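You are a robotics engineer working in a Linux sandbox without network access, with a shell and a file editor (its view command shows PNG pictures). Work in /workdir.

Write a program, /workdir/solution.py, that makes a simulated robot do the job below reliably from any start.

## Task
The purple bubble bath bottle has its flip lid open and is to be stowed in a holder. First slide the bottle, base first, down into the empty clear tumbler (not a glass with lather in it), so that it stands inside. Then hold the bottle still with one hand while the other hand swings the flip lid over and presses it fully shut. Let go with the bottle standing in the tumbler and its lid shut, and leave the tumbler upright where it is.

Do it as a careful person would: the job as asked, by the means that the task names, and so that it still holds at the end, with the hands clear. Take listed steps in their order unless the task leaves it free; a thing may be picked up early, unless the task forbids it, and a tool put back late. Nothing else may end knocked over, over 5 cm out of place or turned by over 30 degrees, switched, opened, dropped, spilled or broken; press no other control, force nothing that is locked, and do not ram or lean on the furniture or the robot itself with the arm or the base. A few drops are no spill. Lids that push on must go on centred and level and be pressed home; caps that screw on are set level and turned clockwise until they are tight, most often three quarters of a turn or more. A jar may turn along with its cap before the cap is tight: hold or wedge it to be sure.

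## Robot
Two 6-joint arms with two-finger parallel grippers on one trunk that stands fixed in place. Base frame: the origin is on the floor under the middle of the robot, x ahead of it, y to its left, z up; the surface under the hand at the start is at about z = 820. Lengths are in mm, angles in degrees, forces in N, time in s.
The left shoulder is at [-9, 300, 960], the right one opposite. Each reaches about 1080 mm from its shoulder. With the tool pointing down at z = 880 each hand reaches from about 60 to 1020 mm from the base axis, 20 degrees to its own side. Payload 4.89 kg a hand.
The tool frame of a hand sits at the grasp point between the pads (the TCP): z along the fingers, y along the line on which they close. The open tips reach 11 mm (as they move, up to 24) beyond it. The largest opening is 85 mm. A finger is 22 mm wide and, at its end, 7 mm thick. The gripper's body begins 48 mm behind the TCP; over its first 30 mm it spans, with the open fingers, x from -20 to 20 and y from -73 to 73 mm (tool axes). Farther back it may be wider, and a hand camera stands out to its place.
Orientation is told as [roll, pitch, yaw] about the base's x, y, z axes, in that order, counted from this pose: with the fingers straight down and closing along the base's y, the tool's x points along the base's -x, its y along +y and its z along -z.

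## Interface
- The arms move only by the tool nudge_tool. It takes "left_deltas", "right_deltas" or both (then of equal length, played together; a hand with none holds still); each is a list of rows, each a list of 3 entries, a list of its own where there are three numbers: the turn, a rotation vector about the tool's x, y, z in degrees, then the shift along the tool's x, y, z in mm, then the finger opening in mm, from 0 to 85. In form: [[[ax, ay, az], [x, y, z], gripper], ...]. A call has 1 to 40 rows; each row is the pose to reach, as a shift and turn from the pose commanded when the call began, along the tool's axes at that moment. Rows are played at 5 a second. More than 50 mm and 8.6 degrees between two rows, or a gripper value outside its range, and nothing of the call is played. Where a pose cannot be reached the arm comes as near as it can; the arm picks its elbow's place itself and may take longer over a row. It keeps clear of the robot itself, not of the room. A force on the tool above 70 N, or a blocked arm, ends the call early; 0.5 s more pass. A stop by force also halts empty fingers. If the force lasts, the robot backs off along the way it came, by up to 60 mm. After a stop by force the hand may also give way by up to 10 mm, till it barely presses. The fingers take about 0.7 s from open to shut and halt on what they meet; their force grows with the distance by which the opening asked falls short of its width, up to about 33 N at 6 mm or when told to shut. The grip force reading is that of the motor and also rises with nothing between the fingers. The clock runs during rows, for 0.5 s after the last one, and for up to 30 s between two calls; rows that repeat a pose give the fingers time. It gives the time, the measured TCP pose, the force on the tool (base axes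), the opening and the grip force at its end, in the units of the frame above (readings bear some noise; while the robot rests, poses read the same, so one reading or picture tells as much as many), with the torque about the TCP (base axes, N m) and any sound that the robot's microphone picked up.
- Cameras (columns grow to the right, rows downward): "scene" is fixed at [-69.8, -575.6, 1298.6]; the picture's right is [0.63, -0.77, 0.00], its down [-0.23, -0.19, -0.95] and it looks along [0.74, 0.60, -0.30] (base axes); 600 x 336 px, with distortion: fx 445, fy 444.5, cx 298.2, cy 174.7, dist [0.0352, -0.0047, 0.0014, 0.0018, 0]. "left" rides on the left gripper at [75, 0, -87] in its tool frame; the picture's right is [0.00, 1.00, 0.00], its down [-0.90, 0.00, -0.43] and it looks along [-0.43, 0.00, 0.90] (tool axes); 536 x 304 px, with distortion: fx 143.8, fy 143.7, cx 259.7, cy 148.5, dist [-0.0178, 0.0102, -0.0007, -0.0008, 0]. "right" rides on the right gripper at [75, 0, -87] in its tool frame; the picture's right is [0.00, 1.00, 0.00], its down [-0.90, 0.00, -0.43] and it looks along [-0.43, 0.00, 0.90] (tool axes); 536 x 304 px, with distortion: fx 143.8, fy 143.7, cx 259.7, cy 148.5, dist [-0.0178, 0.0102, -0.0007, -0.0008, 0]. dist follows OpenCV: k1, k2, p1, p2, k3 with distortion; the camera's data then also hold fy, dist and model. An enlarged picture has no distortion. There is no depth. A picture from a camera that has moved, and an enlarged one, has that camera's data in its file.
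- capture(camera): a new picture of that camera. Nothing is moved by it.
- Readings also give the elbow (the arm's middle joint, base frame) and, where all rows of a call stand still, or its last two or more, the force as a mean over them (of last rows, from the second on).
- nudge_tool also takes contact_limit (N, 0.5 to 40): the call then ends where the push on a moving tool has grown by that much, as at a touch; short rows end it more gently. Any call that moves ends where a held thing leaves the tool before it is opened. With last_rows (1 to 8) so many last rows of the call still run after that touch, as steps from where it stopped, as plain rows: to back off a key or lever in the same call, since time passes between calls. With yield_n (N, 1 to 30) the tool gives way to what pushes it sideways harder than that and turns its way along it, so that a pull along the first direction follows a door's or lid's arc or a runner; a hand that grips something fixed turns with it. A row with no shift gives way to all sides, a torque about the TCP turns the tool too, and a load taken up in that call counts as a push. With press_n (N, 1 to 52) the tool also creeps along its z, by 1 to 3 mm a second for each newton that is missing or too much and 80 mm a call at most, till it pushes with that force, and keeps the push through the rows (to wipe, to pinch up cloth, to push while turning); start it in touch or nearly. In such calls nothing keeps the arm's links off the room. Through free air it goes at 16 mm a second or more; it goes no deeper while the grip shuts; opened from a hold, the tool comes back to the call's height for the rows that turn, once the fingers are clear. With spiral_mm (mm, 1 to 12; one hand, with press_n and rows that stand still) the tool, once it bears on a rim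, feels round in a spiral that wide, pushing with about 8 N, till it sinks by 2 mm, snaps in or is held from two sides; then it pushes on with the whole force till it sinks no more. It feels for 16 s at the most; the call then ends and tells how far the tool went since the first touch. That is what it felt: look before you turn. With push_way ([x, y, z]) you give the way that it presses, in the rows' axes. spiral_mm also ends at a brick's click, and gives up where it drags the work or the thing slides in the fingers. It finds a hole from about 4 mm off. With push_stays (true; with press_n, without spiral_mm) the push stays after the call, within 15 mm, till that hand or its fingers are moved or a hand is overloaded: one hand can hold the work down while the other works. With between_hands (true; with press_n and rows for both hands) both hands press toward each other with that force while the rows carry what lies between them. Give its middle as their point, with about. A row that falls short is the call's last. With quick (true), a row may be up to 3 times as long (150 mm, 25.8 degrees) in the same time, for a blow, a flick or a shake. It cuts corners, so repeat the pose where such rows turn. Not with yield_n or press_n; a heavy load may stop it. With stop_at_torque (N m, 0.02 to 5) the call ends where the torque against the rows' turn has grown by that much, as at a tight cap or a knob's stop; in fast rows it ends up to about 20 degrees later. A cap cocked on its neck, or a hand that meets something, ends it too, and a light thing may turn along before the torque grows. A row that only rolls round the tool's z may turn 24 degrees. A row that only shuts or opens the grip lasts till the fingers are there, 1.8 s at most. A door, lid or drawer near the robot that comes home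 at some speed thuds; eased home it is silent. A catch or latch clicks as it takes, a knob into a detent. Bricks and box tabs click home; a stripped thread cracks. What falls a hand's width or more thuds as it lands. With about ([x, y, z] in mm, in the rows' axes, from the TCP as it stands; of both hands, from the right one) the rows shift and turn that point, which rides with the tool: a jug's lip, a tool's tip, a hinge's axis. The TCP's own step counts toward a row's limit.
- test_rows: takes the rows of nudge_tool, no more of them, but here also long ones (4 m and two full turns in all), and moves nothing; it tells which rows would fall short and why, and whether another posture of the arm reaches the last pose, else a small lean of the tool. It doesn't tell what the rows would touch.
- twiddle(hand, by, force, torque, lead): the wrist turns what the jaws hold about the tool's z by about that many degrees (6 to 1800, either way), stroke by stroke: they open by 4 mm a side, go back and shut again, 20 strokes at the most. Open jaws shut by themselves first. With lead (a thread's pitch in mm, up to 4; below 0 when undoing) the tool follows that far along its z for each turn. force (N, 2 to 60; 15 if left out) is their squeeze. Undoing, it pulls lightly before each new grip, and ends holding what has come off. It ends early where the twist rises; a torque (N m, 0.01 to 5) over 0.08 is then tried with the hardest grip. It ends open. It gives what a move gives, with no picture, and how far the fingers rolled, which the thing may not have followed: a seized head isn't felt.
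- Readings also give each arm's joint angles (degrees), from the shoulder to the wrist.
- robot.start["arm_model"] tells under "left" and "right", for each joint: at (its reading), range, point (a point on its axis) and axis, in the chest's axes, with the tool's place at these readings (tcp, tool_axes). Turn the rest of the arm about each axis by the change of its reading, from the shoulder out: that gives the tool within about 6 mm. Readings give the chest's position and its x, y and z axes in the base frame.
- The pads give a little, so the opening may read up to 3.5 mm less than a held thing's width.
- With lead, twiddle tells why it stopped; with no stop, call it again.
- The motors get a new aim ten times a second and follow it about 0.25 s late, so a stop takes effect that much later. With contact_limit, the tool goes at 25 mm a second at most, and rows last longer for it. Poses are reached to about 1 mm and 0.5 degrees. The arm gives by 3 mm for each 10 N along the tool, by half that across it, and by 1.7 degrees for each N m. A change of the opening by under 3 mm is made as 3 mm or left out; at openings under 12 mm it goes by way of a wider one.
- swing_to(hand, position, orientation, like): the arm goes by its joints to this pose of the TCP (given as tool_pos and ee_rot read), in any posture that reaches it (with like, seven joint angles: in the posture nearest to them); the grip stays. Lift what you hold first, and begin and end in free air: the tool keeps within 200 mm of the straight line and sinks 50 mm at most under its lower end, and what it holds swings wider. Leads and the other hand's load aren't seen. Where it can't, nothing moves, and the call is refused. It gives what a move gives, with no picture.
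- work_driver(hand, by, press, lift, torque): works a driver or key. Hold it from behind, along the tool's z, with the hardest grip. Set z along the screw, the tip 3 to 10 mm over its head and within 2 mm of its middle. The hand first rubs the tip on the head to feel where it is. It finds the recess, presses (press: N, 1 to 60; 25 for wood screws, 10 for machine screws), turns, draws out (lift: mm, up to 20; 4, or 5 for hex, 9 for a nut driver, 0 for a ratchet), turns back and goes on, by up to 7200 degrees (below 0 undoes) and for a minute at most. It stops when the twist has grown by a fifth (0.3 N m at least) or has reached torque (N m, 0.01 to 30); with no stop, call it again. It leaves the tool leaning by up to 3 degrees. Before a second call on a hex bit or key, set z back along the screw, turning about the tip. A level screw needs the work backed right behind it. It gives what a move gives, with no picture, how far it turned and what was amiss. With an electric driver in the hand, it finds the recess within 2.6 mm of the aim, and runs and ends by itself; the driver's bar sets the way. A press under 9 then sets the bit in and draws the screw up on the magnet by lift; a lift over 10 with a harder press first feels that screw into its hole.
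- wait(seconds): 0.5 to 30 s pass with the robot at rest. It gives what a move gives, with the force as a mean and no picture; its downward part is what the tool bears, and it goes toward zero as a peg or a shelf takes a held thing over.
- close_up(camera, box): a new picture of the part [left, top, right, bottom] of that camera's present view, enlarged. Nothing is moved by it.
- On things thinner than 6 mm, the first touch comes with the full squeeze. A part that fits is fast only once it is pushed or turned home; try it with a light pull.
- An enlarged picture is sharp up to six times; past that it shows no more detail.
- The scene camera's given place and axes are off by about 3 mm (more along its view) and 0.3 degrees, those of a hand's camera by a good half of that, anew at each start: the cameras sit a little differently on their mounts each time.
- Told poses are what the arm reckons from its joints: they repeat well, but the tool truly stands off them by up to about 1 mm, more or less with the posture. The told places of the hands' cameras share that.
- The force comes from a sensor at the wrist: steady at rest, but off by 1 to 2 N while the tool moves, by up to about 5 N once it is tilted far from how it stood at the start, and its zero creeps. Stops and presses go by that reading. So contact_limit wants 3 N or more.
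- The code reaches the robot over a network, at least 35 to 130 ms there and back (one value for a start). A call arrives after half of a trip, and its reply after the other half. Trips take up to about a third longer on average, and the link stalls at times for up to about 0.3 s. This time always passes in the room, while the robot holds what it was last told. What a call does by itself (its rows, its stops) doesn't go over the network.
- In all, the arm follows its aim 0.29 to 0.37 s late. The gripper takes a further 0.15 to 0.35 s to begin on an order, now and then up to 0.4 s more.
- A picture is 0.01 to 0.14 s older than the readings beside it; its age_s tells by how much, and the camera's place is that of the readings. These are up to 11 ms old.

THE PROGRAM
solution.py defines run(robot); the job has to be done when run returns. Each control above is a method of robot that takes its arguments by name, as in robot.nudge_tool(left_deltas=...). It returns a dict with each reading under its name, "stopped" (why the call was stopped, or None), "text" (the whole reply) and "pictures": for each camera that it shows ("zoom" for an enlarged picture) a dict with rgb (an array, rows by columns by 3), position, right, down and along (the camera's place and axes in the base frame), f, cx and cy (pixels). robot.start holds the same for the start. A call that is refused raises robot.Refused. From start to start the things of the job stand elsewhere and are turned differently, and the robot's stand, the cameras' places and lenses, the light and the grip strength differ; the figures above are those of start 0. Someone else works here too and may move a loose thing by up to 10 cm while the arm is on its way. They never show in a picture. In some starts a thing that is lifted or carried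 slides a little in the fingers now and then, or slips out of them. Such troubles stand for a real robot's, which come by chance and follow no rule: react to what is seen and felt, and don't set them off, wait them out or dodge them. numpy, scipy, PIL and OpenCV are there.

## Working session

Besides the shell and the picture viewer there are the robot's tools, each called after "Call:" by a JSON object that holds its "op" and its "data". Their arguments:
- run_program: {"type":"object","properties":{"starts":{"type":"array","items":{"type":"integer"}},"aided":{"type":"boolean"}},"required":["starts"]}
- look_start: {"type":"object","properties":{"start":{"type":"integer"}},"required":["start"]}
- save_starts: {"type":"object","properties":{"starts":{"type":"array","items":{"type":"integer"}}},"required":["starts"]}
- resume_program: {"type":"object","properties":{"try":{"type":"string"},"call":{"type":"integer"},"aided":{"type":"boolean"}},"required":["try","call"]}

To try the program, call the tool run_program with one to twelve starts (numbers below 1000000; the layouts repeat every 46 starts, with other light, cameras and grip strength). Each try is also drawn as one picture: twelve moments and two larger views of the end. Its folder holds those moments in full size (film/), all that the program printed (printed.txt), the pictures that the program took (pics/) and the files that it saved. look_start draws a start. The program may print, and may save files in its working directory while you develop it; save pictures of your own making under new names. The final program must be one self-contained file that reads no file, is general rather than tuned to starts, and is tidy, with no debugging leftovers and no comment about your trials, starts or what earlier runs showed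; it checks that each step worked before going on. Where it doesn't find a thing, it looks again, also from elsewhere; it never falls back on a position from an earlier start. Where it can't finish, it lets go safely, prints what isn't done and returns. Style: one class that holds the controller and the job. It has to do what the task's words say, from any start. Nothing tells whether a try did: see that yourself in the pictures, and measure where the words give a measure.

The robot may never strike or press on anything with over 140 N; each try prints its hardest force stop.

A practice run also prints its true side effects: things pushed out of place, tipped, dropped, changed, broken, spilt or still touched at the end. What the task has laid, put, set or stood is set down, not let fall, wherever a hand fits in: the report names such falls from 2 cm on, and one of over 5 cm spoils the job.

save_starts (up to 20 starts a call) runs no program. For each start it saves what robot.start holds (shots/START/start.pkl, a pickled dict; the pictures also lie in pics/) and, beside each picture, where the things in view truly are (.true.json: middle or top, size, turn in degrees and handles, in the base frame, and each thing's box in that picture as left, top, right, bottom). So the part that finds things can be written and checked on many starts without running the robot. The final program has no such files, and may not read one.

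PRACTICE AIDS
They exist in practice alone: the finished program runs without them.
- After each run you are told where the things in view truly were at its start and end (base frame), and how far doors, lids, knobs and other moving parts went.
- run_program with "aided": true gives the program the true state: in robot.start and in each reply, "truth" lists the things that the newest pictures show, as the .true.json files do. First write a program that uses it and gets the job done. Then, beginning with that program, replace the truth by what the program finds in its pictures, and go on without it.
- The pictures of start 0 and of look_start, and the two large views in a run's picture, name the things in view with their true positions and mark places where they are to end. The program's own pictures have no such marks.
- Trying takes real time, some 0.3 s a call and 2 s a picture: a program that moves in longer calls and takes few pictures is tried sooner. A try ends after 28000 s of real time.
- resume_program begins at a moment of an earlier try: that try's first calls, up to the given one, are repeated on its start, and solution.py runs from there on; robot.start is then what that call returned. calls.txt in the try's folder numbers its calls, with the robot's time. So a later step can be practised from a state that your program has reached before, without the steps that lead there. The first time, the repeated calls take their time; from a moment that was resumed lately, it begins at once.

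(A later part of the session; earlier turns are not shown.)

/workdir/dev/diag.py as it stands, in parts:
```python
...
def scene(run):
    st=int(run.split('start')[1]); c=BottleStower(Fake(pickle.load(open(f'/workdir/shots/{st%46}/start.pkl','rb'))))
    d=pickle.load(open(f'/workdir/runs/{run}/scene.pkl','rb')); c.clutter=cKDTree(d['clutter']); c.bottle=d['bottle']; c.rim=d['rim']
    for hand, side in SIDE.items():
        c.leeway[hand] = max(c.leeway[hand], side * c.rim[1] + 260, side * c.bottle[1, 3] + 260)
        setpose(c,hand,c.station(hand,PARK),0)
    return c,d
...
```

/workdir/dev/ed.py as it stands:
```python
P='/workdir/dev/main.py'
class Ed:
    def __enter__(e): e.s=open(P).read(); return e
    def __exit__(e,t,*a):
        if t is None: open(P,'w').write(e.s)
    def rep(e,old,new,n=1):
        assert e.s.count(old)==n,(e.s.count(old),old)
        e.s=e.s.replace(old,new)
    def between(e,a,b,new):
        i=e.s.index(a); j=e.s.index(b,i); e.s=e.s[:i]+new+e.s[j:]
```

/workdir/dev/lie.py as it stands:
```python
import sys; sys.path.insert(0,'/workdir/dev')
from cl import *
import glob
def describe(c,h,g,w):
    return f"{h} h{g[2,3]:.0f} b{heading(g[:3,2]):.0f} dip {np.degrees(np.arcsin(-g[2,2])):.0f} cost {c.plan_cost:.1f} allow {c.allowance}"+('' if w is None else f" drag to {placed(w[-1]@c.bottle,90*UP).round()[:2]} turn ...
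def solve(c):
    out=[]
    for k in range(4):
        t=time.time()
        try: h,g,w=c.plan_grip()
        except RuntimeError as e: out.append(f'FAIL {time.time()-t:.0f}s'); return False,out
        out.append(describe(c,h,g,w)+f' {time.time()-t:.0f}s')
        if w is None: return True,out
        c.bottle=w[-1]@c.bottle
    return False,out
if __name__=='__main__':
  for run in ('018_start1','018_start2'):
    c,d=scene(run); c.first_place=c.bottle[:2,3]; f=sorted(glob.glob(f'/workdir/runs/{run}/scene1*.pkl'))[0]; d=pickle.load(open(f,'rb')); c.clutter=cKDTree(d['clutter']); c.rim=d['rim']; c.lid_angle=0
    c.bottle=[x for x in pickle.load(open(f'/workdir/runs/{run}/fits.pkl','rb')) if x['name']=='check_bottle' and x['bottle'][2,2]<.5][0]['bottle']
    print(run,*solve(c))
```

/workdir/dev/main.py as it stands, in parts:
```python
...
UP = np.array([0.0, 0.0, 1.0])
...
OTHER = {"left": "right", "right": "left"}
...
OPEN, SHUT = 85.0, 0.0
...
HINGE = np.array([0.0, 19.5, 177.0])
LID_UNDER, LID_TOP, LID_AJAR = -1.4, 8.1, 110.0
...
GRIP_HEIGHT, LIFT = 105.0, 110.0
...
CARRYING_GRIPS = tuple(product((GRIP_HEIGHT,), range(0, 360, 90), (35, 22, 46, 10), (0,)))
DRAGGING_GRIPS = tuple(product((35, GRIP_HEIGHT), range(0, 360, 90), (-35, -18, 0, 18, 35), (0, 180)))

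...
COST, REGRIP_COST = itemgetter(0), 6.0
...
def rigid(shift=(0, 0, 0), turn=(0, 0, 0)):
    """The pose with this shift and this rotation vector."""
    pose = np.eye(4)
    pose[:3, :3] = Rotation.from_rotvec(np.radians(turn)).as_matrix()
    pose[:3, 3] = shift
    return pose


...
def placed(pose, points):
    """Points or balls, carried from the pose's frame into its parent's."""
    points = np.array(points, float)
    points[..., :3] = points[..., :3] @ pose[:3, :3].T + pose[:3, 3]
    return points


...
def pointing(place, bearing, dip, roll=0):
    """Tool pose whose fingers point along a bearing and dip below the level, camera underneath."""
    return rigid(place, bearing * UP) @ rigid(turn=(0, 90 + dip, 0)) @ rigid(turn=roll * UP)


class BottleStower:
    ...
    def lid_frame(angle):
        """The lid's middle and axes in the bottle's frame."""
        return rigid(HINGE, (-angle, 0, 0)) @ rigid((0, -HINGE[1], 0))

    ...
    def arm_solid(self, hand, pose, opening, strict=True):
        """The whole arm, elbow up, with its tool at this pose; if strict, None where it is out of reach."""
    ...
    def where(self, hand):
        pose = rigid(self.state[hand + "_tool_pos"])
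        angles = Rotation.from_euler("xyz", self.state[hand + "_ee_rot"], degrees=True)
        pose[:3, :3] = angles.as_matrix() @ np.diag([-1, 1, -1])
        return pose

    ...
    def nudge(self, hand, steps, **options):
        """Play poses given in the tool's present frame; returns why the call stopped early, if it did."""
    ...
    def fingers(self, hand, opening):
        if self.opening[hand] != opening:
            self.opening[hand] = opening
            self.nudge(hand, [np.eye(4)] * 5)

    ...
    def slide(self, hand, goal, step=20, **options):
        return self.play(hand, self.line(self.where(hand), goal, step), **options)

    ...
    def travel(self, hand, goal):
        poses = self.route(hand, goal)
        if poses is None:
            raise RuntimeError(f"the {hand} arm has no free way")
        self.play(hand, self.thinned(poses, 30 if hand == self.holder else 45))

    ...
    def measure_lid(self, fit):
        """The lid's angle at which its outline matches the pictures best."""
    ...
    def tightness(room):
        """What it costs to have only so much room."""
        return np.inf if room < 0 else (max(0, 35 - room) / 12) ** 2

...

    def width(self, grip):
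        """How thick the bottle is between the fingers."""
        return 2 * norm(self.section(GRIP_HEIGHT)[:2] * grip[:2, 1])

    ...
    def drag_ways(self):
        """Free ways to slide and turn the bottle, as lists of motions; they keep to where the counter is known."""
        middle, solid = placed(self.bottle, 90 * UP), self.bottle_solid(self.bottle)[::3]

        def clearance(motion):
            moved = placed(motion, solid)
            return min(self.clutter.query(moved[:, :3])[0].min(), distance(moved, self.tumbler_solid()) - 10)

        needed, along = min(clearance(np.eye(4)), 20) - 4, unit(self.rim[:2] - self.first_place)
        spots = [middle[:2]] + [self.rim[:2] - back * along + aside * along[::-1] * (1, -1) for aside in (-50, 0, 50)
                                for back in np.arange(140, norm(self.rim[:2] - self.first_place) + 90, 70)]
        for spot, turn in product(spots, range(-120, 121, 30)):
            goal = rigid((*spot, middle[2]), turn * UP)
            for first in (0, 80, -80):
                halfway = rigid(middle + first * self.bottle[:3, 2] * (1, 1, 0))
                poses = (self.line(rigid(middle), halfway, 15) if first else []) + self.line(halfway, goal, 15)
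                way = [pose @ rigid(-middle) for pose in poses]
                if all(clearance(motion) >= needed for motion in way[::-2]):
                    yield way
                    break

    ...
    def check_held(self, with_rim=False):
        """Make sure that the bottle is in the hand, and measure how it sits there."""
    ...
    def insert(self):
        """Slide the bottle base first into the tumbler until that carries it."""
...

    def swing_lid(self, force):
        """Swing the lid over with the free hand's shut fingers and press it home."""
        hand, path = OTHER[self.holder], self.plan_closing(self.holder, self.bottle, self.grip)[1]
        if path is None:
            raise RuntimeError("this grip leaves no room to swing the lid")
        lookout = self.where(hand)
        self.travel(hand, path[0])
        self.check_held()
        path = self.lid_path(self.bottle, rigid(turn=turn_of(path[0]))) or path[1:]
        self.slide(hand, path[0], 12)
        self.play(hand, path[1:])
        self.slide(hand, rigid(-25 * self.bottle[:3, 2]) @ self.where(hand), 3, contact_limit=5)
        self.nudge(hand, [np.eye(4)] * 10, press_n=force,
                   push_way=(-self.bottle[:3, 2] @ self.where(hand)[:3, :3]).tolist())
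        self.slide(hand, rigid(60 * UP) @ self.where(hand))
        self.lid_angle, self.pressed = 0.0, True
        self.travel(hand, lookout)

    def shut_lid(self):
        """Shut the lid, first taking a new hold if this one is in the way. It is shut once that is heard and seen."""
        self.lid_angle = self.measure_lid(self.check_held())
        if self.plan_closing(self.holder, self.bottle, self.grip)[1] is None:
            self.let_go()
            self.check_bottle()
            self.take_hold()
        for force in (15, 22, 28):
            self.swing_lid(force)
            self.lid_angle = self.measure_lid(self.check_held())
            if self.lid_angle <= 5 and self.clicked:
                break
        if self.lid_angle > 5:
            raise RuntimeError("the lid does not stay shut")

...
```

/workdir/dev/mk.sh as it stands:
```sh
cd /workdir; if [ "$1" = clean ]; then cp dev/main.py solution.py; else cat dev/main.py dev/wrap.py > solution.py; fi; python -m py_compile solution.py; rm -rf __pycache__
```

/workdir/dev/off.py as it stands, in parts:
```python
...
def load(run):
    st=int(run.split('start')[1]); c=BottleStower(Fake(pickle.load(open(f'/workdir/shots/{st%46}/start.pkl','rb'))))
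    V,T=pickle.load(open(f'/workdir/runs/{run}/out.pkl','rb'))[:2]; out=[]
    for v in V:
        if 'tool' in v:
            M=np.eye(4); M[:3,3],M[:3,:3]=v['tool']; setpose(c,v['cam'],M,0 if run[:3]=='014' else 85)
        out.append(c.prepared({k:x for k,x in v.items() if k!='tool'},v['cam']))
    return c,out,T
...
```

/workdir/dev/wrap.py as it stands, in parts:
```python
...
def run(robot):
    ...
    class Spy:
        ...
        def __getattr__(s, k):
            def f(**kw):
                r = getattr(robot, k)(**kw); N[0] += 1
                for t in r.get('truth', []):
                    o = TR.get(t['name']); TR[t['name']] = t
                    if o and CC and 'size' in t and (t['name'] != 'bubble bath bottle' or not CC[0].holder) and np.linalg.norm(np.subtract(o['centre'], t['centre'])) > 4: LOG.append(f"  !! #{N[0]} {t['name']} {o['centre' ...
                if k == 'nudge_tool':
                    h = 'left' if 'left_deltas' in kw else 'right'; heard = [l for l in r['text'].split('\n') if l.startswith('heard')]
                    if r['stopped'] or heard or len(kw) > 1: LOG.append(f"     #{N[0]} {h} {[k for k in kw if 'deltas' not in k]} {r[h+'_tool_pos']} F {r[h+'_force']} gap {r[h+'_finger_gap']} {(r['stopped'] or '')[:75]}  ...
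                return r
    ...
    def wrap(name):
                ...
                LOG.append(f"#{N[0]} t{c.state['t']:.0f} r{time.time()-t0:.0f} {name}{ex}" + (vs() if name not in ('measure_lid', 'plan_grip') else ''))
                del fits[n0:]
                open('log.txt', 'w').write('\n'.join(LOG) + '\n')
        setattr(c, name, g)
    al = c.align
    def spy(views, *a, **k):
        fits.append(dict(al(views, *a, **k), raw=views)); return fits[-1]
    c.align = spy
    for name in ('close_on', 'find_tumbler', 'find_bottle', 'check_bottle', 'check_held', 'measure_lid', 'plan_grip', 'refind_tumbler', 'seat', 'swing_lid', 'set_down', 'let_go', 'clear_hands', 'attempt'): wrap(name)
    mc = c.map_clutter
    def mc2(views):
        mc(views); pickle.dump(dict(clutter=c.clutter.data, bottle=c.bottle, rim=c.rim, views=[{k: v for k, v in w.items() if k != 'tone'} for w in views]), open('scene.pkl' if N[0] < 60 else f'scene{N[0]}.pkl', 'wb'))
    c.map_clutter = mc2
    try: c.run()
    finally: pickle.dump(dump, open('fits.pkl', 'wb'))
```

```bash
cd /workdir && cut -c1-220 runs/019_start1/log.txt | grep -v press_n; cat /tmp/mc1.txt /tmp/mc2.txt | cut -c1-220
```

```text
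#39 t156 r165 find_tumbler m /0.61 /0.59 /0.21 /0.23 /0.14 Terr [-3.9, -2.2] lid 110/7
#39 t156 r176 find_bottle m 0.08 0.10 0.10 0.11 0.10 0.41 0.09 0.49 0.51 B [834.0, 44.6, 832.2] yaw -36 tilt 90.8 err [6.4, -5.4, -10.0] 0 ttilt 90 Terr [-3.9, -2.2] lid 110/7
#45 t193 r285 check_bottle m 0.50 0.45 B [829.3, 49.0, 841.4] yaw -36 tilt 90.5 err [1.9, -1.1, -0.3] -0 ttilt 90 Terr [-3.9, -2.2] lid 110/7
#45 t193 r285 measure_lid -> 0.0 40 31 30 24 25 24 22 15 16 14 15 23 16 21 20 21
#45 t193 r292 plan_grip left bearing 90 dip -18 cost 21.6 allow 0 h 103 drag ([656.6, 9.4, 840.6], 60)
#55 t225 r334 check_bottle m 0.50 B [827.8, 51.2, 839.7] yaw -37 tilt 90.6 err [1.0, 0.7, -2.2] -1 ttilt 90 Terr [-3.9, -2.2] lid 0/7
#59 t227 r338 check_bottle m 0.50 B [827.5, 50.9, 839.9] yaw -36 tilt 90.6 err [0.4, 0.6, -2.0] -0 ttilt 90 Terr [-3.9, -2.2] lid 0/7
#63 t229 r352 check_bottle m 0.52 B [827.3, 50.1, 840.9] yaw -36 tilt 90.4 err [-0.3, 0.1, -0.8] 0 ttilt 90 Terr [-3.9, -2.2] lid 0/7
#64 t232 r362 close_on B [827.3, 50.1, 840.9] yaw -36 tilt 90.4 err [-0.3, 0.1, -0.8] 0 ttilt 90 Terr [-3.9, -2.2] lid 0/7 grip [0.1, -3.6, 104.4] gap 66.4
     #67 left [] [649.0, 21.1, 844.8] F [0.7, 1.4, -3.1] gap 66.4  ['heard: click']
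#69 t248 r434 let_go B [691.1, -74.4, 841.8] yaw 24 tilt 90.3 err [-0.4, -0.2, 0.3] -0 ttilt 90 Terr [-3.9, -2.2] lid 0/0
#69 t248 r440 plan_grip left bearing 90 dip 22 cost 5.3 allow 0 h 107 drag None
#75 t265 r473 check_bottle m 0.50 B [692.7, -73.3, 839.3] yaw 23 tilt 90.5 err [1.8, 1.2, -2.5] -1 ttilt 90 Terr [-3.9, -2.2] lid 0/0
#79 t267 r478 check_bottle m 0.51 B [692.8, -72.9, 839.6] yaw 24 tilt 90.6 err [1.7, 1.4, -2.3] -0 ttilt 90 Terr [-3.9, -2.2] lid 0/0
#83 t270 r482 check_bottle m 0.50 B [691.8, -73.0, 839.9] yaw 23 tilt 90.5 err [1.0, 1.5, -1.9] -1 ttilt 90 Terr [-3.9, -2.2] lid 0/0
#84 t272 r485 close_on B [691.8, -73.0, 839.9] yaw 23 tilt 90.5 err [-1.0, 1.5, -1.9] 0 ttilt 90 Terr [-3.9, -2.2] lid 0/0 grip [0.7, -4.3, 106.0] gap 66.4
     #85 left [] [650.3, 24.6, 922.8] F [-1.4, 0.9, 0.4] gap 0.0 stopped in row 6 (left hand): the held thing left the tool; the commanded p []
#85 t274 r489 attempt B [691.7, -73.1, 919.8] yaw 23 tilt 90.7 err [3.8, -1.6, 77.7] -1 ttilt 90 Terr [-3.9, -2.2] lid 0/0 grip [0.7, -4.3, 106.0] gap 0.0
#90 t290 r514 clear_hands Terr [-3.9, -2.2] lid 0/0
#124 t326 r668 find_tumbler m /0.59 /0.56 /0.25 /0.13 Terr [-3.3, -2.5] lid 0/0
#124 t326 r679 find_bottle m 0.11 0.10 0.09 0.09 0.11 0.09 0.09 0.08 0.40 B [691.2, -75.8, 833.1] yaw 24 tilt 90.8 err [3.3, -4.3, -9.0] -0 ttilt 90 Terr [-3.3, -2.5] lid 0/0
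#129 t356 r754 check_bottle m 0.53 0.45 B [691.1, -71.3, 840.2] yaw 24 tilt 90.5 err [2.9, 0.0, -1.7] -0 ttilt 90 Terr [-3.3, -2.5] lid 0/0
#129 t356 r754 measure_lid -> 0.0 54 35 33 23 19 18 15 24 19 20 18 21 19 21 18 20
#129 t356 r754 plan_grip left bearing 90 dip 22 cost 5.2 allow 0 h 107 drag None
#138 t377 r814 check_bottle m 0.53 B [690.3, -70.3, 839.3] yaw 24 tilt 90.6 err [2.1, 1.1, -2.6] -0 ttilt 90 Terr [-3.3, -2.5] lid 0/0
#142 t378 r823 check_bottle m 0.52 B [690.0, -70.2, 839.3] yaw 24 tilt 90.6 err [1.9, 1.2, -2.6] -0 ttilt 90 Terr [-3.3, -2.5] lid 0/0
#146 t381 r835 check_bottle m 0.49 B [689.2, -70.2, 840.1] yaw 23 tilt 90.6 err [1.2, 1.2, -1.8] -1 ttilt 90 Terr [-3.3, -2.5] lid 0/0
#147 t384 r844 close_on B [689.2, -70.2, 840.1] yaw 23 tilt 90.6 err [-0.8, 0.2, -1.8] 0 ttilt 90 Terr [-3.3, -2.5] lid 0/0 grip [0.5, -3.8, 106.4] gap 66.4
     #148 left [] [647.1, 27.8, 935.9] F [-1.0, 0.5, 0.9] gap 15.6 stopped in row 7 (left hand): the held thing left the tool; the commanded p []
#148 t386 r851 attempt B [689.3, -70.0, 933.4] yaw 24 tilt 90.7 err [2.3, -8.6, 91.3] 1 ttilt 90 Terr [-3.3, -2.5] lid 0/0 grip [0.5, -3.8, 106.4] gap 15.6
#153 t402 r911 clear_hands Terr [-3.3, -2.5] lid 0/0
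#187 t437 r995 find_tumbler m /0.58 /0.56 /0.16 /0.12 Terr [-2.9, -2.4] lid 0/0
#187 t437 r1007 find_bottle m 0.11 0.09 0.08 0.08 0.12 0.09 0.11 0.07 0.41 B [688.7, -66.0, 833.2] yaw 23 tilt 90.8 err [2.5, -4.2, -9.0] -0 ttilt 90 Terr [-2.9, -2.4] lid 0/0
#192 t472 r1064 check_bottle m 0.54 0.47 B [688.4, -62.3, 840.3] yaw 23 tilt 90.5 err [2.1, -0.6, -1.5] 0 ttilt 90 Terr [-2.9, -2.4] lid 0/0
#192 t472 r1064 measure_lid -> 0.0 51 30 29 15 14 20 23 17 16 18 16 15 17 15 20 17
#192 t472 r1065 plan_grip left bearing 90 dip 22 cost 5.3 allow 0 h 107 drag None
#201 t493 r1095 check_bottle m 0.51 B [687.5, -61.1, 839.5] yaw 23 tilt 90.6 err [1.2, 0.6, -2.3] -0 ttilt 90 Terr [-2.9, -2.4] lid 0/0
#205 t495 r1100 check_bottle m 0.52 B [687.4, -61.0, 839.6] yaw 23 tilt 90.6 err [1.0, 0.7, -2.3] 0 ttilt 90 Terr [-2.9, -2.4] lid 0/0
#209 t497 r1106 check_bottle m 0.52 B [686.3, -60.8, 840.2] yaw 23 tilt 90.4 err [0.2, 1.0, -1.3] -0 ttilt 90 Terr [-2.9, -2.4] lid 0/0
#210 t500 r1112 close_on B [686.3, -60.8, 840.2] yaw 23 tilt 90.4 err [-0.8, 1.0, -1.3] -0 ttilt 90 Terr [-2.9, -2.4] lid 0/0 grip [0.7, -3.8, 106.5] gap 66.4
#214 t502 r1125 check_held m 0.60 0.60 0.31 0.59 B [686.1, -62.0, 949.5] yaw 22 tilt 90.0 err [0.6, 0.5, -1.5] -1 ttilt 90 Terr [-2.9, -2.4] lid 0/0 grip [-1.0, -3.4, 107.1] gap 66.4
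#223 t525 r1203 check_held m 0.60 0.59 0.22 0.60/0.58 B [560.2, -101.2, 966.0] yaw -133 tilt 1.6 err [3.7, 0.2, -0.4] -1 ttilt 1 Terr [-2.9, -2.4] lid 0/-0 grip [2.6, -5.4, 107.8] gap 66.4
#227 t528 r1214 check_held m 0.57 0.57 0.23 0.55/0.70 B [556.0, -101.1, 926.6] yaw -133 tilt 0.1 err [1.9, -1.1, 0.3] -1 ttilt 0 Terr [-1.6, -3.8] lid 0/-0 grip [1.1, -4.6, 106.6] gap 66.4
#231 t530 r1223 check_held m 0.57 0.57 0.25 0.55/0.70 B [560.1, -98.6, 925.4] yaw -134 tilt 0.1 err [2.1, -0.6, 1.1] -2 ttilt 0 Terr [1.1, -1.6] lid 0/-0 grip [0.9, -4.9, 106.4] gap 66.4
     #232 left ['contact_limit'] [556.0, -96.2, 969.4] F [-1.6, 0.9, -4.3] gap 66.4 stopped in row 15 (left hand): the force on the tool changed by as much as  []
#235 t534 r1241 check_held m 0.46 0.46 0.22 0.47/0.68 B [558.8, -99.4, 861.6] yaw -133 tilt 0.1 err [0.9, -1.2, -1.7] -1 ttilt 0 Terr [2.0, -0.8] lid 0/-0 grip [-0.1, -4.1, 107.8] gap 66.4
#239 t552 r1285 seat B [559.5, -99.5, 855.5] yaw -133 tilt 0.8 err [0.6, -1.6, -0.8] -1 ttilt 0 Terr [0.8, -2.6] lid 0/-0 grip [-0.1, -4.1, 107.8] gap 66.4
#242 t552 r1288 check_held m 0.46 0.47 0.21 0.48 B [558.4, -98.5, 855.4] yaw -134 tilt 0.2 err [0.7, -1.5, -0.9] -2 ttilt 0 Terr [0.8, -2.6] lid 0/-0 grip [0.1, -4.4, 107.8] gap 66.4
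#242 t552 r1288 measure_lid -> 0.0 40 18 15 16 15 16 13 16 13 11 8 11 13 13 12 10
#246 t556 r1299 check_held m 0.49 0.50 0.26 0.49 B [557.4, -98.8, 854.9] yaw -134 tilt 0.3 err [-0.1, -1.8, -0.4] -2 ttilt 0 Terr [0.8, -2.6] lid 0/-0 grip [-0.9, -4.1, 108.0] gap 66.4
     #248 right ['contact_limit'] [556.9, -97.8, 1063.9] F [0.3, -0.1, 1.6] gap 0.0 stopped in row 6 (right hand): the force on the tool changed by as much as  []
#251 t570 r1336 swing_lid B [557.4, -98.8, 854.9] yaw -134 tilt 0.3 err [-0.1, -1.8, -1.4] -2 ttilt 0 Terr [0.8, -2.6] lid 0/-0 grip [-0.9, -4.1, 108.0] gap 66.4
#254 t570 r1339 check_held m 0.46 0.41 0.19 0.47 B [558.3, -98.5, 855.3] yaw -133 tilt 0.4 err [0.5, -1.0, -1.0] -1 ttilt 0 Terr [0.8, -2.6] lid 0/-0 grip [-0.1, -4.2, 107.9] gap 66.4
#254 t570 r1340 measure_lid -> 0.0 39 18 16 16 11 14 11 9 14 9 11 11 14 12 12 9
#256 t576 r1354 let_go B [558.3, -98.5, 855.3] yaw -133 tilt 0.4 err [0.5, -1.0, -1.0] -1 ttilt 0 Terr [0.8, -2.6] lid 0/-0
#259 t576 r1357 check_bottle m 0.49 B [559.2, -98.7, 855.2] yaw -133 tilt 0.3 err [1.7, -1.4, -1.1] -1 ttilt 0 Terr [0.8, -2.6] lid 0/-0
#259 t576 r1358 measure_lid -> 0.0 48 27 22 17 12 12 11 10 12 9 9 10 16 10 10 9
#259 t576 r1358 attempt B [559.2, -98.7, 855.2] yaw -133 tilt 0.3 err [1.7, -1.4, -1.1] -1 ttilt 0 Terr [0.8, -2.6] lid 0/-0
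#262 t587 r1378 clear_hands B [559.2, -98.7, 855.2] yaw -133 tilt 0.3 err [1.7, -1.4, -1.1] -1 ttilt 0 Terr [0.8, -2.6] lid 0/-0
OK   018_start3 [625.  21.] 52 T [ 509. -128.] ['left h107 b90 dip 22 cost 6.0 allow 0 0s']
OK   018_start8 [535. 236.] 270 T [428. 402.] ['right h107 b-90 dip 22 cost 5.6 allow 0 0s']
OK   018_start9 [723. -94.] 22 T [ 533. -282.] ['right h106 b90 dip 10 cost 9.9 allow 0 0s']
OK   018_start2 [ 767. -211.] 302 T [ 506. -225.] ['right h108 b90 dip 35 cost 14.2 allow 0 0s']
OK   018_start9 [ 688. -202.] 295 T [ 533. -282.] ['right h106 b90 dip 10 cost 10.5 allow 0 0s']
OK   018_start8 [539. 303.] 316 T [428. 402.] ['right h107 b90 dip 22 cost 5.9 allow 0 1s']
OK   018_start1 [ 710. -174.] 290 T [555. -99.] ['right h107 b-90 dip 22 cost 6.4 allow 0 0s']
OK   018_start1 [773. -34.] 277 T [555. -99.] ['right h106 b90 dip 10 cost 6.3 allow 0 0s']
OK   018_start24 [777.  51.] 235 T [851. 199.] ['right h107 b-90 dip 22 cost 5.9 allow 0 2s']
OK   018_start5 [361. 519.] 92 T [350. 280.] ['left h107 b90 dip 22 cost 9.2 allow 0 0s']
OK   018_start9 [ 649. -120.] 46 T [ 533. -282.] ['left h106 b90 dip 10 cost 6.7 allow 0 0s']
OK   018_start3 [530. -10.] 211 T [ 509. -128.] ['right h108 b90 dip 35 cost 13.1 allow 0 13s']
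OK   018_start4 [ 486. -205.] 132 T [ 387. -423.] ['left h108 b-90 dip 35 cost 5.1 allow 0 2s']
OK   018_start28 [829. 219.] 113 T [662. -95.] ['left h107 b-90 dip 22 cost 5.4 allow 0 0s']
OK   018_start8 [466. 250.] 273 T [428. 402.] ['right h107 b90 dip 22 cost 5.2 allow 0 5s']
OK   018_start9 [702. -98.] 28 T [ 533. -282.] ['left h106 b90 dip 10 cost 11.0 allow 0 0s']
OK   018_start24 [800.  14.] 250 T [851. 199.] ['right h107 b90 dip 22 cost 5.8 allow 0 3s']
OK   018_start11 [ 474. -103.] 72 T [ 406. -277.] ['left h107 b-90 dip 22 cost 5.5 allow 0 0s']
OK   018_start7 [ 401. -273.] 178 T [ 517. -161.] ['right h107 b90 dip 22 cost 5.5 allow 0 1s']
OK   018_start6 [734. 139.] 75 T [ 508. -113.] ['left h107 b90 dip 22 cost 6.1 allow 0 0s']
OK   018_start24 [838. 356.] 94 T [851. 199.] ['left h105 b-90 dip -0 cost 17.9 allow 0 drag to [838. 356.] turn 90 n30 1s', 'left h106 b-90 dip 10 cost 7.9 allow 0 0s']
OK   018_start7 [ 451. -222.] 172 T [ 517. -161.] ['left h108 b-90 dip 35 cost 11.3 allow 0 3s']
OK   018_start11 [ 616. -284.] 285 T [ 406. -277.] ['right h107 b90 dip 22 cost 10.7 allow 0 0s']
OK   018_start2 [573. -10.] 104 T [ 506. -225.] ['left h107 b90 dip 22 cost 5.3 allow 0 0s']
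OK   018_start4 [ 606. -299.] 12 T [ 387. -423.] ['right h108 b-90 dip 35 cost 10.1 allow 0 1s']
OK   018_start4 [ 737. -232.] 343 T [ 387. -423.] ['right h106 b90 dip 10 cost 23.5 allow 0 1s']
OK   018_start11 [ 470. -119.] 99 T [ 406. -277.] ['left h107 b-90 dip 22 cost 5.3 allow 0 0s']
OK   018_start2 [ 592. -118.] 193 T [ 506. -225.] ['left h106 b-90 dip 10 cost 7.9 allow 0 0s']
OK   018_start9 [568.  12.] 130 T [ 533. -282.] ['left h108 b-90 dip 35 cost 5.2 allow 0 0s']
OK   018_start1 [732. 163.] 104 T [555. -99.] ['left h108 b-90 dip 35 cost 6.3 allow 0 3s']
OK   018_start4 [ 627. -293.] 12 T [ 387. -423.] ['right h108 b90 dip 35 cost 10.7 allow 0 1s']
OK   018_start2 [ 760. -110.] 7 T [ 506. -225.] ['right h106 b-90 dip 10 cost 12.9 allow 0 0s']
FAIL 018_start28 [1042.  231.] 41 T [662. -95.] ['FAIL 0s']
OK   018_start6 [726. -97.] 272 T [ 508. -113.] ['right h106 b90 dip 10 cost 7.0 allow 0 0s']
OK   018_start24 [724.  79.] 201 T [851. 199.] ['left h107 b90 dip 22 cost 7.9 allow 0 4s']
OK   018_start4 [733. -87.] 50 T [ 387. -423.] ['left h106 b-90 dip 10 cost 7.2 allow 0 0s']
OK   018_start24 [780. -28.] 230 T [851. 199.] ['right h107 b-90 dip 22 cost 5.7 allow 0 3s']
OK   018_start11 [ 678. -262.] 297 T [ 406. -277.] ['right h107 b90 dip 22 cost 10.7 allow 0 0s']
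OK   018_start7 [ 579. -366.] 280 T [ 517. -161.] ['right h35 b-90 dip -0 cost 14.6 allow 0 drag to [ 619. -269.] turn -60 n20 9s', 'right h107 b-90 dip 22 cost 5.6 allow 0 0s']
OK   018_start4 [ 655. -125.] 63 T [ 387. -423.] ['left h107 b-90 dip 22 cost 6.0 allow 0 0s']
OK   018_start5 [513. 411.] 13 T [350. 280.] ['left h107 b-90 dip 22 cost 10.1 allow 0 0s']
OK   018_start7 [ 654. -249.] 333 T [ 517. -161.] ['right h106 b-90 dip 10 cost 7.3 allow 0 0s']
OK   018_start3 [588. -11.] 228 T [ 509. -128.] ['right h106 b90 dip 10 cost 7.5 allow 0 0s']
OK   018_start2 [ 645. -276.] 300 T [ 506. -225.] ['right h106 b90 dip 10 cost 7.0 allow 0 0s']
OK   018_start5 [392. 406.] 71 T [350. 280.] ['left h107 b90 dip 22 cost 7.7 allow 0 1s']
FAIL 018_start24 [945. 151.] 36 T [851. 199.] ['FAIL 0s']
OK   018_start4 [ 531. -171.] 98 T [ 387. -423.] ['left h107 b90 dip 22 cost 5.3 allow 0 1s']
OK   018_start9 [545. -50.] 100 T [ 533. -282.] ['left h107 b90 dip 22 cost 5.2 allow 0 5s']
OK   018_start24 [749. 192.] 144 T [851. 199.] ['left h107 b90 dip 22 cost 8.6 allow 0 1s']
OK   018_start2 [ 700. -137.] 14 T [ 506. -225.] ['right h106 b90 dip 10 cost 7.5 allow 0 0s']
OK   018_start9 [ 626. -283.] 312 T [ 533. -282.] ['right h106 b-90 dip 10 cost 10.9 allow 0 0s']
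OK   018_start3 [646. -25.] 255 T [ 509. -128.] ['right h107 b-90 dip 22 cost 5.7 allow 0 0s']
OK   018_start24 [743.  77.] 192 T [851. 199.] ['left h107 b90 dip 22 cost 7.9 allow 0 4s']
OK   018_start3 [703. -69.] 288 T [ 509. -128.] ['right h107 b90 dip 22 cost 6.5 allow 0 0s']
OK   018_start8 [649. 282.] 330 T [428. 402.] ['left h108 b-90 dip 35 cost 10.0 allow 0 1s']
OK   018_start11 [ 513. -133.] 57 T [ 406. -277.] ['left h107 b90 dip 22 cost 5.7 allow 0 0s']
OK   018_start28 [817. 234.] 104 T [662. -95.] ['left h107 b90 dip 22 cost 6.2 allow 0 0s']
FAIL 018_start9 [ 548. -419.] 275 T [ 533. -282.] ['right h103 b90 dip -18 cost 55.0 allow 0 drag to [ 548. -419.] turn 0 n1 11s', 'right h103 b90 dip -18 cost 55.0 allow 0 drag to [ 548. -419.] turn 0 n1 10s', 'right h1
OK   018_start6 [641. -99.] 226 T [ 508. -113.] ['right h106 b90 dip 10 cost 7.2 allow 0 0s']
OK   018_start5 [451. 368.] 35 T [350. 280.] ['left h107 b90 dip 22 cost 8.4 allow 0 1s']
OK   018_start28 [840. 156.] 95 T [662. -95.] ['left h107 b90 dip 22 cost 5.6 allow 0 0s']
OK   018_start5 [428. 564.] 59 T [350. 280.] ['left h106 b90 dip 10 cost 19.2 allow 0 0s']
OK   018_start6 [583.  37.] 75 T [ 508. -113.] ['left h107 b-90 dip 22 cost 5.9 allow 0 0s']
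OK   018_start1 [690.  45.] 49 T [555. -99.] ['left h107 b90 dip 22 cost 6.4 allow 0 0s']
OK   018_start8 [522. 502.] 92 T [428. 402.] ['left h106 b90 dip 10 cost 24.4 allow 0 1s']
OK   018_start11 [517. -16.] 118 T [ 406. -277.] ['left h107 b90 dip 22 cost 5.3 allow 0 5s']
OK   018_start6 [535.  20.] 157 T [ 508. -113.] ['left h106 b-90 dip 10 cost 8.3 allow 0 0s']
OK   018_start28 [696. 113.] 119 T [662. -95.] ['left h107 b-90 dip 22 cost 5.5 allow 0 0s']
OK   018_start11 [ 755. -194.] 340 T [ 406. -277.] ['right h37 b90 dip 18 cost 14.8 allow 0 drag to [ 632. -112.] turn 30 n10 10s', 'left h106 b90 dip 10 cost 7.0 allow 0 0s']
OK   018_start1 [901. 168.] 34 T [555. -99.] ['right h32 b90 dip -35 cost 20.5 allow 0 drag to [716.  35.] turn 60 n20 7s', 'left h107 b90 dip 22 cost 5.6 allow 0 0s']
OK   018_start8 [568. 261.] 293 T [428. 402.] ['right h107 b-90 dip 22 cost 6.2 allow 0 0s']
OK   018_start7 [ 665. -221.] 20 T [ 517. -161.] ['right h106 b90 dip 10 cost 7.4 allow 0 0s']
OK   018_start24 [710. 118.] 156 T [851. 199.] ['right h107 b90 dip 22 cost 6.2 allow 0 2s']
OK   018_start2 [ 514. -126.] 184 T [ 506. -225.] ['left h35 b90 dip -0 cost 13.5 allow 0 drag to [ 596. -106.] turn -30 n10 12s', 'left h107 b90 dip 22 cost 5.5 allow 0 0s']
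OK   018_start24 [707. 213.] 170 T [851. 199.] ['left h107 b-90 dip 22 cost 7.3 allow 0 4s']
OK   018_start11 [ 741. -207.] 318 T [ 406. -277.] ['left h35 b90 dip -0 cost 14.9 allow 0 drag to [ 605. -194.] turn 30 n10 11s', 'left h106 b90 dip 10 cost 7.0 allow 0 0s']
OK   018_start5 [396. 490.] 71 T [350. 280.] ['left h107 b90 dip 22 cost 8.0 allow 0 0s']
OK   018_start7 [ 719. -249.] 7 T [ 517. -161.] ['right h106 b90 dip 10 cost 7.3 allow 0 0s']
OK   018_start24 [750.  25.] 223 T [851. 199.] ['right h107 b-90 dip 22 cost 5.9 allow 0 3s']
OK   018_start7 [ 443. -300.] 222 T [ 517. -161.] ['right h107 b90 dip 22 cost 5.3 allow 0 0s']
OK   018_start4 [ 511. -317.] 40 T [ 387. -423.] ['left h107 b-90 dip 22 cost 5.8 allow 0 0s']
OK   018_start28 [996. 129.] 18 T [662. -95.] ['left h33 b-90 dip -18 cost 25.6 allow 6 drag to [788.  79.] turn 30 n16 1s', 'left h106 b-90 dip 10 cost 6.9 allow 0 0s']
OK   018_start7 [ 633. -195.] 53 T [ 517. -161.] ['left h107 b90 dip 22 cost 6.2 allow 0 0s']
OK   018_start7 [ 599. -375.] 290 T [ 517. -161.] ['right h35 b90 dip -0 cost 14.3 allow 0 drag to [ 619. -269.] turn -60 n20 10s', 'right h107 b90 dip 22 cost 5.4 allow 0 0s']
OK   018_start7 [ 685. -255.] 351 T [ 517. -161.] ['right h106 b90 dip 10 cost 7.4 allow 0 0s']
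OK   018_start1 [820. 118.] 38 T [555. -99.] ['left h106 b90 dip 10 cost 13.9 allow 0 0s']
OK   018_start7 [ 726. -301.] 348 T [ 517. -161.] ['right h106 b-90 dip 10 cost 7.4 allow 0 0s']
OK   018_start5 [410. 521.] 69 T [350. 280.] ['left h107 b-90 dip 22 cost 11.8 allow 0 0s']
OK   018_start9 [541. -22.] 102 T [ 533. -282.] ['left h107 b90 dip 22 cost 5.8 allow 0 0s']
OK   018_start1 [619.  52.] 95 T [555. -99.] ['left h107 b90 dip 22 cost 5.6 allow 0 0s']
OK   018_start2 [ 673. -261.] 347 T [ 506. -225.] ['right h106 b90 dip 10 cost 7.5 allow 0 0s']
OK   018_start5 [373. 482.] 83 T [350. 280.] ['left h107 b-90 dip 22 cost 7.9 allow 0 0s']
OK   018_start28 [782.  93.] 189 T [662. -95.] ['left h108 b-90 dip 35 cost 5.1 allow 0 0s']
OK   018_start8 [456. 270.] 232 T [428. 402.] ['right h107 b90 dip 22 cost 5.2 allow 0 6s']
OK   018_start5 [362. 542.] 93 T [350. 280.] ['left h107 b90 dip 22 cost 15.2 allow 0 0s']
OK   018_start8 [524. 254.] 264 T [428. 402.] ['right h108 b-90 dip 35 cost 5.0 allow 0 0s']
OK   018_start24 [833. -40.] 266 T [851. 199.] ['right h106 b-90 dip 10 cost 8.3 allow 0 0s']
OK   018_start1 [528.  64.] 131 T [555. -99.] ['left h107 b-90 dip 22 cost 5.3 allow 0 3s']
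OK   018_start1 [ 768. -100.] 280 T [555. -99.] ['right h108 b-90 dip 35 cost 12.2 allow 0 4s']
OK   018_start8 [456. 317.] 188 T [428. 402.] ['right h108 b-90 dip 35 cost 11.9 allow 0 2s']
OK   018_start2 [480. -50.] 109 T [ 506. -225.] ['left h107 b-90 dip 22 cost 5.1 allow 0 0s']
OK   018_start3 [639. -38.] 255 T [ 509. -128.] ['left h106 b-90 dip 10 cost 6.5 allow 0 0s']
OK   018_start1 [727. -40.] 261 T [555. -99.] ['right h107 b90 dip 22 cost 5.3 allow 0 0s']
OK   018_start2 [833.  22.] 44 T [ 506. -225.] ['right h33 b-90 dip -18 cost 17.4 allow 0 drag to [ 709. -152.] turn 0 n15 4s', 'left h107 b-90 dip 22 cost 6.1 allow 0 0s']
OK   018_start28 [809. 193.] 170 T [662. -95.] ['right h108 b-90 dip 35 cost 5.5 allow 0 0s']
OK   018_start4 [ 666. -331.] 320 T [ 387. -423.] ['right h108 b-90 dip 35 cost 9.4 allow 0 1s']
OK   018_start6 [ 615. -125.] 244 T [ 508. -113.] ['right h108 b-90 dip 35 cost 8.4 allow 0 0s']
OK   018_start3 [616. 232.] 132 T [ 509. -128.] ['left h107 b-90 dip 22 cost 5.3 allow 0 0s']
OK   018_start24 [821.  39.] 258 T [851. 199.] ['right h108 b-90 dip 35 cost 10.1 allow 0 2s']
OK   018_start4 [ 486. -135.] 112 T [ 387. -423.] ['left h107 b90 dip 22 cost 5.3 allow 0 1s']
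OK   018_start3 [ 640. -137.] 331 T [ 509. -128.] ['right h107 b90 dip 22 cost 7.1 allow 0 0s']
OK   018_start8 [570. 496.] 80 T [428. 402.] ['left h35 b-90 dip -0 cost 16.9 allow 0 drag to [615. 307.] turn 120 n40 5s', 'right h107 b-90 dip 22 cost 5.7 allow 0 0s']
OK   018_start8 [601. 416.] 70 T [428. 402.] ['left h106 b90 dip 10 cost 27.8 allow 0 1s']
OK   018_start11 [ 550. -158.] 210 T [ 406. -277.] ['left h107 b-90 dip 22 cost 5.7 allow 0 0s']
OK   018_start9 [553. -85.] 88 T [ 533. -282.] ['left h107 b90 dip 22 cost 5.4 allow 0 0s']
OK   018_start7 [ 667. -243.] 360 T [ 517. -161.] ['right h106 b90 dip 10 cost 7.4 allow 0 0s']
OK   018_start7 [ 639. -118.] 37 T [ 517. -161.] ['left h107 b90 dip 22 cost 6.7 allow 0 0s']
OK   018_start24 [744. 100.] 163 T [851. 199.] ['right h107 b-90 dip 22 cost 6.1 allow 0 2s']
OK   018_start5 [423. 598.] 70 T [350. 280.] ['left h106 b90 dip 10 cost 22.9 allow 0 0s']
OK   018_start24 [778. -83.] 243 T [851. 199.] ['right h107 b90 dip 22 cost 6.5 allow 0 2s']
OK   018_start2 [ 642. -321.] 298 T [ 506. -225.] ['right h106 b-90 dip 10 cost 7.5 allow 0 0s']
OK   018_start3 [725. 149.] 232 T [ 509. -128.] ['right h108 b-90 dip 35 cost 5.5 allow 0 0s']
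OK   018_start28 [793. 194.] 163 T [662. -95.] ['right h108 b-90 dip 35 cost 5.4 allow 0 0s']
OK   018_start7 [ 598. -359.] 291 T [ 517. -161.] ['right h35 b90 dip -0 cost 14.4 allow 0 drag to [ 619. -269.] turn -60 n20 9s', 'right h107 b90 dip 22 cost 5.4 allow 0 0s']
OK   018_start11 [ 591. -318.] 302 T [ 406. -277.] ['right h37 b90 dip 18 cost 14.0 allow 0 drag to [ 605. -194.] turn -30 n10 11s', 'right h107 b90 dip 22 cost 6.7 allow 0 0s']
OK   018_start24 [817.   1.] 254 T [851. 199.] ['right h107 b90 dip 22 cost 6.9 allow 0 0s']
OK   018_start24 [ 800. -105.] 255 T [851. 199.] ['right h35 b-90 dip -0 cost 16.8 allow 0 drag to [786.  -7.] turn 0 n7 7s', 'right h107 b-90 dip 22 cost 6.0 allow 0 0s']
OK   018_start11 [ 411. -136.] 116 T [ 406. -277.] ['left h107 b-90 dip 22 cost 5.1 allow 0 2s']
OK   018_start9 [500.  -2.] 157 T [ 533. -282.] ['right h107 b90 dip 22 cost 6.9 allow 0 4s']
OK   018_start9 [ 668. -137.] 27 T [ 533. -282.] ['left h106 b-90 dip 10 cost 6.8 allow 0 0s']
OK   018_start3 [612. -29.] 40 T [ 509. -128.] ['left h107 b-90 dip 22 cost 6.2 allow 0 0s']
OK   018_start4 [ 469. -223.] 151 T [ 387. -423.] ['right h108 b-90 dip 35 cost 7.6 allow 0 3s']
OK   018_start3 [672. -55.] 11 T [ 509. -128.] ['left h106 b90 dip 10 cost 7.1 allow 0 0s']
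OK   018_start8 [595. 358.] 348 T [428. 402.] ['left h107 b90 dip 22 cost 10.8 allow 0 1s']
OK   018_start9 [ 676. -271.] 307 T [ 533. -282.] ['right h106 b90 dip 10 cost 8.1 allow 0 0s']
OK   018_start5 [405. 503.] 73 T [350. 280.] ['left h107 b90 dip 22 cost 8.1 allow 0 0s']
OK   018_start11 [ 645. -138.] 21 T [ 406. -277.] ['left h106 b90 dip 10 cost 6.8 allow 0 0s']
OK   018_start3 [794. 233.] 51 T [ 509. -128.] ['left h107 b90 dip 22 cost 6.7 allow 0 0s']
OK   018_start11 [ 629. -119.] 35 T [ 406. -277.] ['left h107 b90 dip 22 cost 6.5 allow 0 0s']
OK   018_start6 [ 668. -170.] 311 T [ 508. -113.] ['right h106 b-90 dip 10 cost 7.2 allow 0 0s']
```

View /workdir/runs/019_start1/film.png

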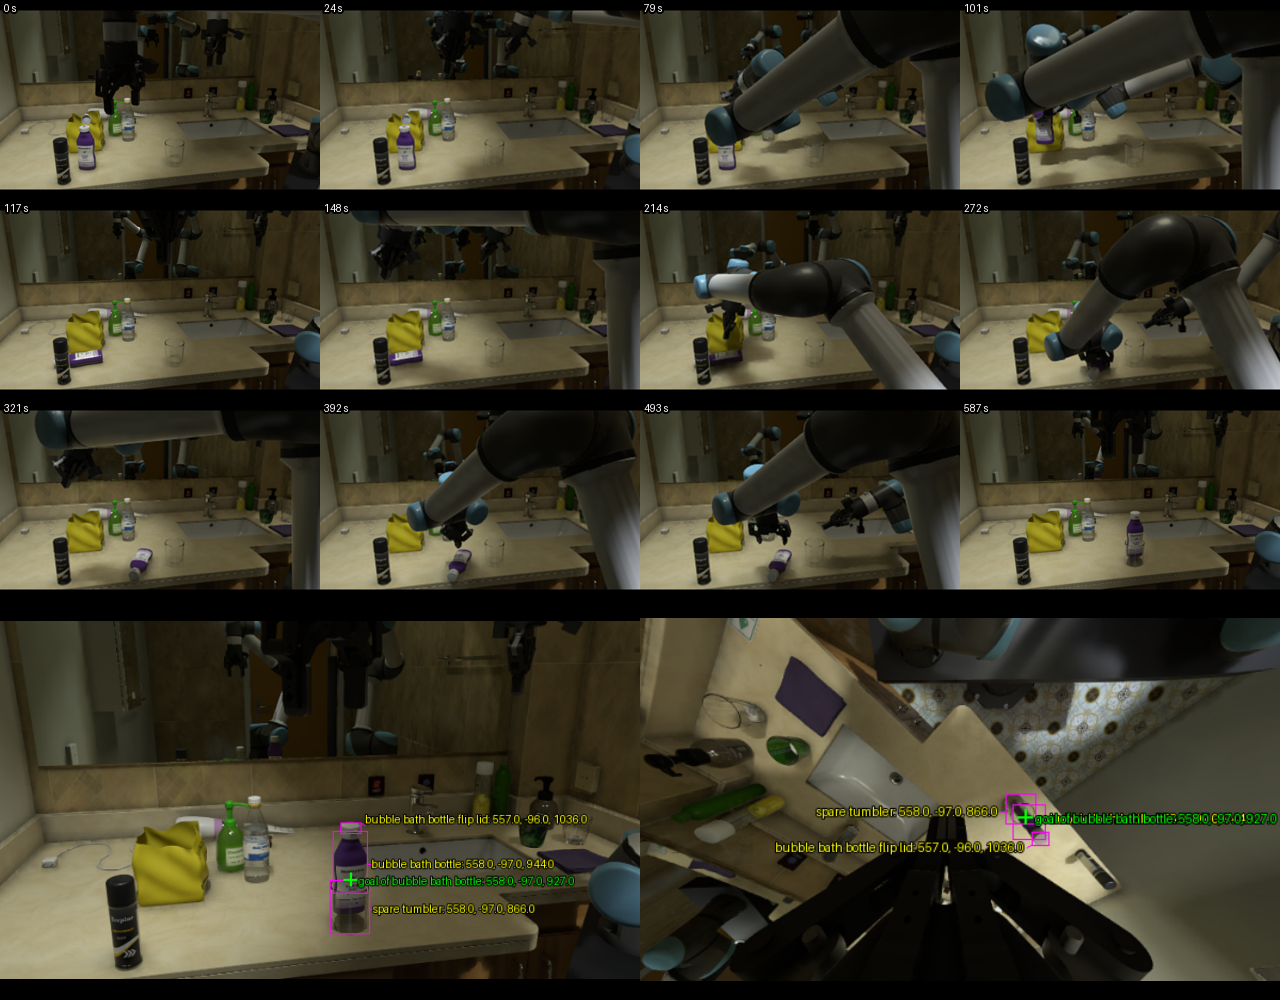

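```bash
cd /workdir && python - <<'E'
import sys; sys.path.insert(0,'/workdir/dev')
from ed import Ed
with Ed() as e:
    e.rep('product((35, GRIP_HEIGHT), range(0, 360, 90), (-35, -18, 0, 18, 35), (0, 180))','product((25, GRIP_HEIGHT), range(0, 360, 90), (-46, -33, -18, 0, 18, 35), (0, 180))')
    e.rep('''                if all(clearance(motion) >= needed for motion in way[::-2]):''','''                if len(way) > 3 and not np.allclose(way[-1], np.eye(4)) \\
                        and all(clearance(motion) >= needed for motion in way[::-2]):''')
    e.rep('''    def width(self, grip):''','''    def plan_opening(self, holder, bottle, grip):
        """The cheapest way for the other hand to pinch a shut lid by its sides and lift it open: cost and poses."""
        holding_arm = self.arm_solid(holder, bottle @ grip, self.width(grip), strict=False) - (0, 0, 0, 4)
        best, middle = (np.inf, None), (LID_UNDER + LID_TOP) / 2 * UP
        for dip, bearing, roll in product((90, 75, 60, 48), (90, 270), (0, 180)):
            pinch = pointing((0, 0, 0), bearing, dip, roll) @ rigid(-19.5 * UP)
            path = [bottle @ rigid(placed(self.lid_frame(angle), middle)) @ pinch for angle in range(0, 101, 10)]
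            path = [rigid(60 * UP) @ path[0], *path, rigid(70 * UP) @ path[-1]]
            room = self.room(OTHER[holder], path[:2] + path[-2:], 62, [holding_arm])
            best = min(best, (self.tightness(room - 8) + (90 - dip) / 20, path), key=COST)
        return best

    def width(self, grip):''')
    e.rep('''    def swing_lid(self, force):''','''    def open_lid(self):
        """Lift a lid that has fallen shut too early, so that it can be shut in its turn."""
        hand, path = OTHER[self.holder], self.plan_opening(self.holder, self.bottle, self.grip)[1]
        if path is None:
            return
        lookout, planned = self.where(hand), self.bottle
        self.travel(hand, path[0])
        self.fingers(hand, 62.0)
        self.check_held()
        path = [rigid(placed(self.bottle, HINGE) - placed(planned, HINGE)) @ pose for pose in path]
        self.slide(hand, path[1], 10)
        self.fingers(hand, SHUT)
        self.nudge(hand, [inv(path[1]) @ pose for pose in path[2:-1]])
        self.fingers(hand, 62.0)
        self.slide(hand, path[-1])
        self.fingers(hand, SHUT)
        self.lid_angle, self.clicked = LID_AJAR, False
        self.travel(hand, lookout)
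        self.lid_angle = self.measure_lid(self.check_held())

    def swing_lid(self, force):''')
    e.rep('''        for force in (15, 22, 28):
''','''        if self.lid_angle < 30 and not self.pressed:
            self.open_lid()
        for force in (15, 22, 28):
''')
s=open('/workdir/dev/wrap.py').read()
s=s.replace("('close_on', ","('open_lid', 'close_on', ")
s=s.replace("if r['stopped'] or heard or len(kw) > 1:","if r['stopped'] or heard or len(kw) > 1 or np.linalg.norm(r[h+'_force']) > 9:")
open('/workdir/dev/wrap.py','w').write(s)
E
sh dev/mk.sh; tail -1 runs/018_start8/calls.txt; python - <<'E'
import sys; sys.path.insert(0,'/workdir/dev')
from lie import *
for f in sorted(glob.glob('/tmp/fail_*.pkl')):
    run,B=pickle.load(open(f,'rb')); c,d=scene(run); c.first_place=c.bottle[:2,3]; c.lid_angle=0; c.bottle=B; print(run,*solve(c))
E
```

```text
110 182.3 s nudge_tool
018_start28 False ['FAIL 0s']
018_start24 False ['FAIL 0s']
018_start9 True ['right h102 b90 dip -33 cost 61.8 allow 0 drag to [ 548. -419.] turn -90 n36 11s', 'right h25 b90 dip -0 cost 24.2 allow 0 drag to [ 664. -111.] turn 120 n46 6s', 'right h107 b90 dip 22 cost 7.9 allow 0 0s']
```

Call:
{"op": "resume_program", "data": {"try": "018_start8", "call": 110, "aided": true}}

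```text
start 8: the program ran to its end; ended at 374 s after 107 calls; force stops 0; side effects: none; picture: runs/020_start8/film.png
truly, at the start (base frame, mm): bubble bath bottle middle [573.0, 330.0, 908.0], turned -177.0 degrees; spare tumbler middle [430.0, 405.0, 866.0], turned -159.0 degrees; bubble bath bottle flip lid middle [575.0, 300.0, 1014.0], turned to 110.0 degrees (shut 0.0, open 150.0); white lid middle [685.0, 495.0, 1030.0], turned -60.0 degrees; lid middle [430.0, 661.0, 964.0], turned -90.0 degrees; deodorant can middle [430.0, 661.0, 897.0], turned -90.0 degrees; water bottle middle [685.0, 495.0, 926.0], turned -60.0 degrees; dish soap pump middle [773.0, 549.0, 991.0], slid to -0.0 (shut 0.0, open 15.0); paper bag middle [672.0, 697.0, 881.0]; dish soap bottle middle [775.0, 555.0, 889.0], turned -70.0 degrees; face cloth middle [677.0, 694.0, 833.0], its own corners [[618.0, 756.0, 825.0], [614.0, 747.0, 830.0], [599.0, 737.0, 832.0], [620.0, 756.0, 840.0]], 28% lying open
truly, at the end (base frame, mm): bubble bath bottle middle [429.0, 403.0, 939.0], turned -122.0 degrees; spare tumbler middle [433.0, 410.0, 866.0], turned -156.0 degrees; bubble bath bottle flip lid middle [423.0, 396.0, 1031.0], turned to -0.0 degrees (shut 0.0, open 150.0)
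truly, parts that move: bubble bath bottle flip lid turns from 0 (shut) to 150 (open) degrees: 110 at the start, -0 to 110.3 on the way, -0 at the end; dish soap pump slides from 0 (shut) to 15 (open) mm: -0 at the start, -0 to -0 on the way, -0 at the end; tap lever turns from 0 (shut) to 25 (open) degrees: -0 at the start, -0 to -0 on the way, -0 at the end; top right drawer slides from 0 (shut) to 380 (open) mm: 0 at the start, 0 to 0 on the way, 0 at the end; brown hair clip wing turns from 0 (shut) to 50 (open) degrees: -0 at the start, -0 to -0 on the way, -0 at the end; foam soap pump slides from 0 (shut) to 15 (open) mm: -0 at the start, -0 to -0 on the way, -0 at the end; temperature lever turns from -45 (shut) to 45 (open) degrees: -3 at the start, -3 to -3 on the way, -3 at the end; socket lid turns from 0 (shut) to 100 (open) degrees: -0 at the start, -0 to -0 on the way, -0 at the end
Done: the bottle stands in the tumbler with its lid shut.
```

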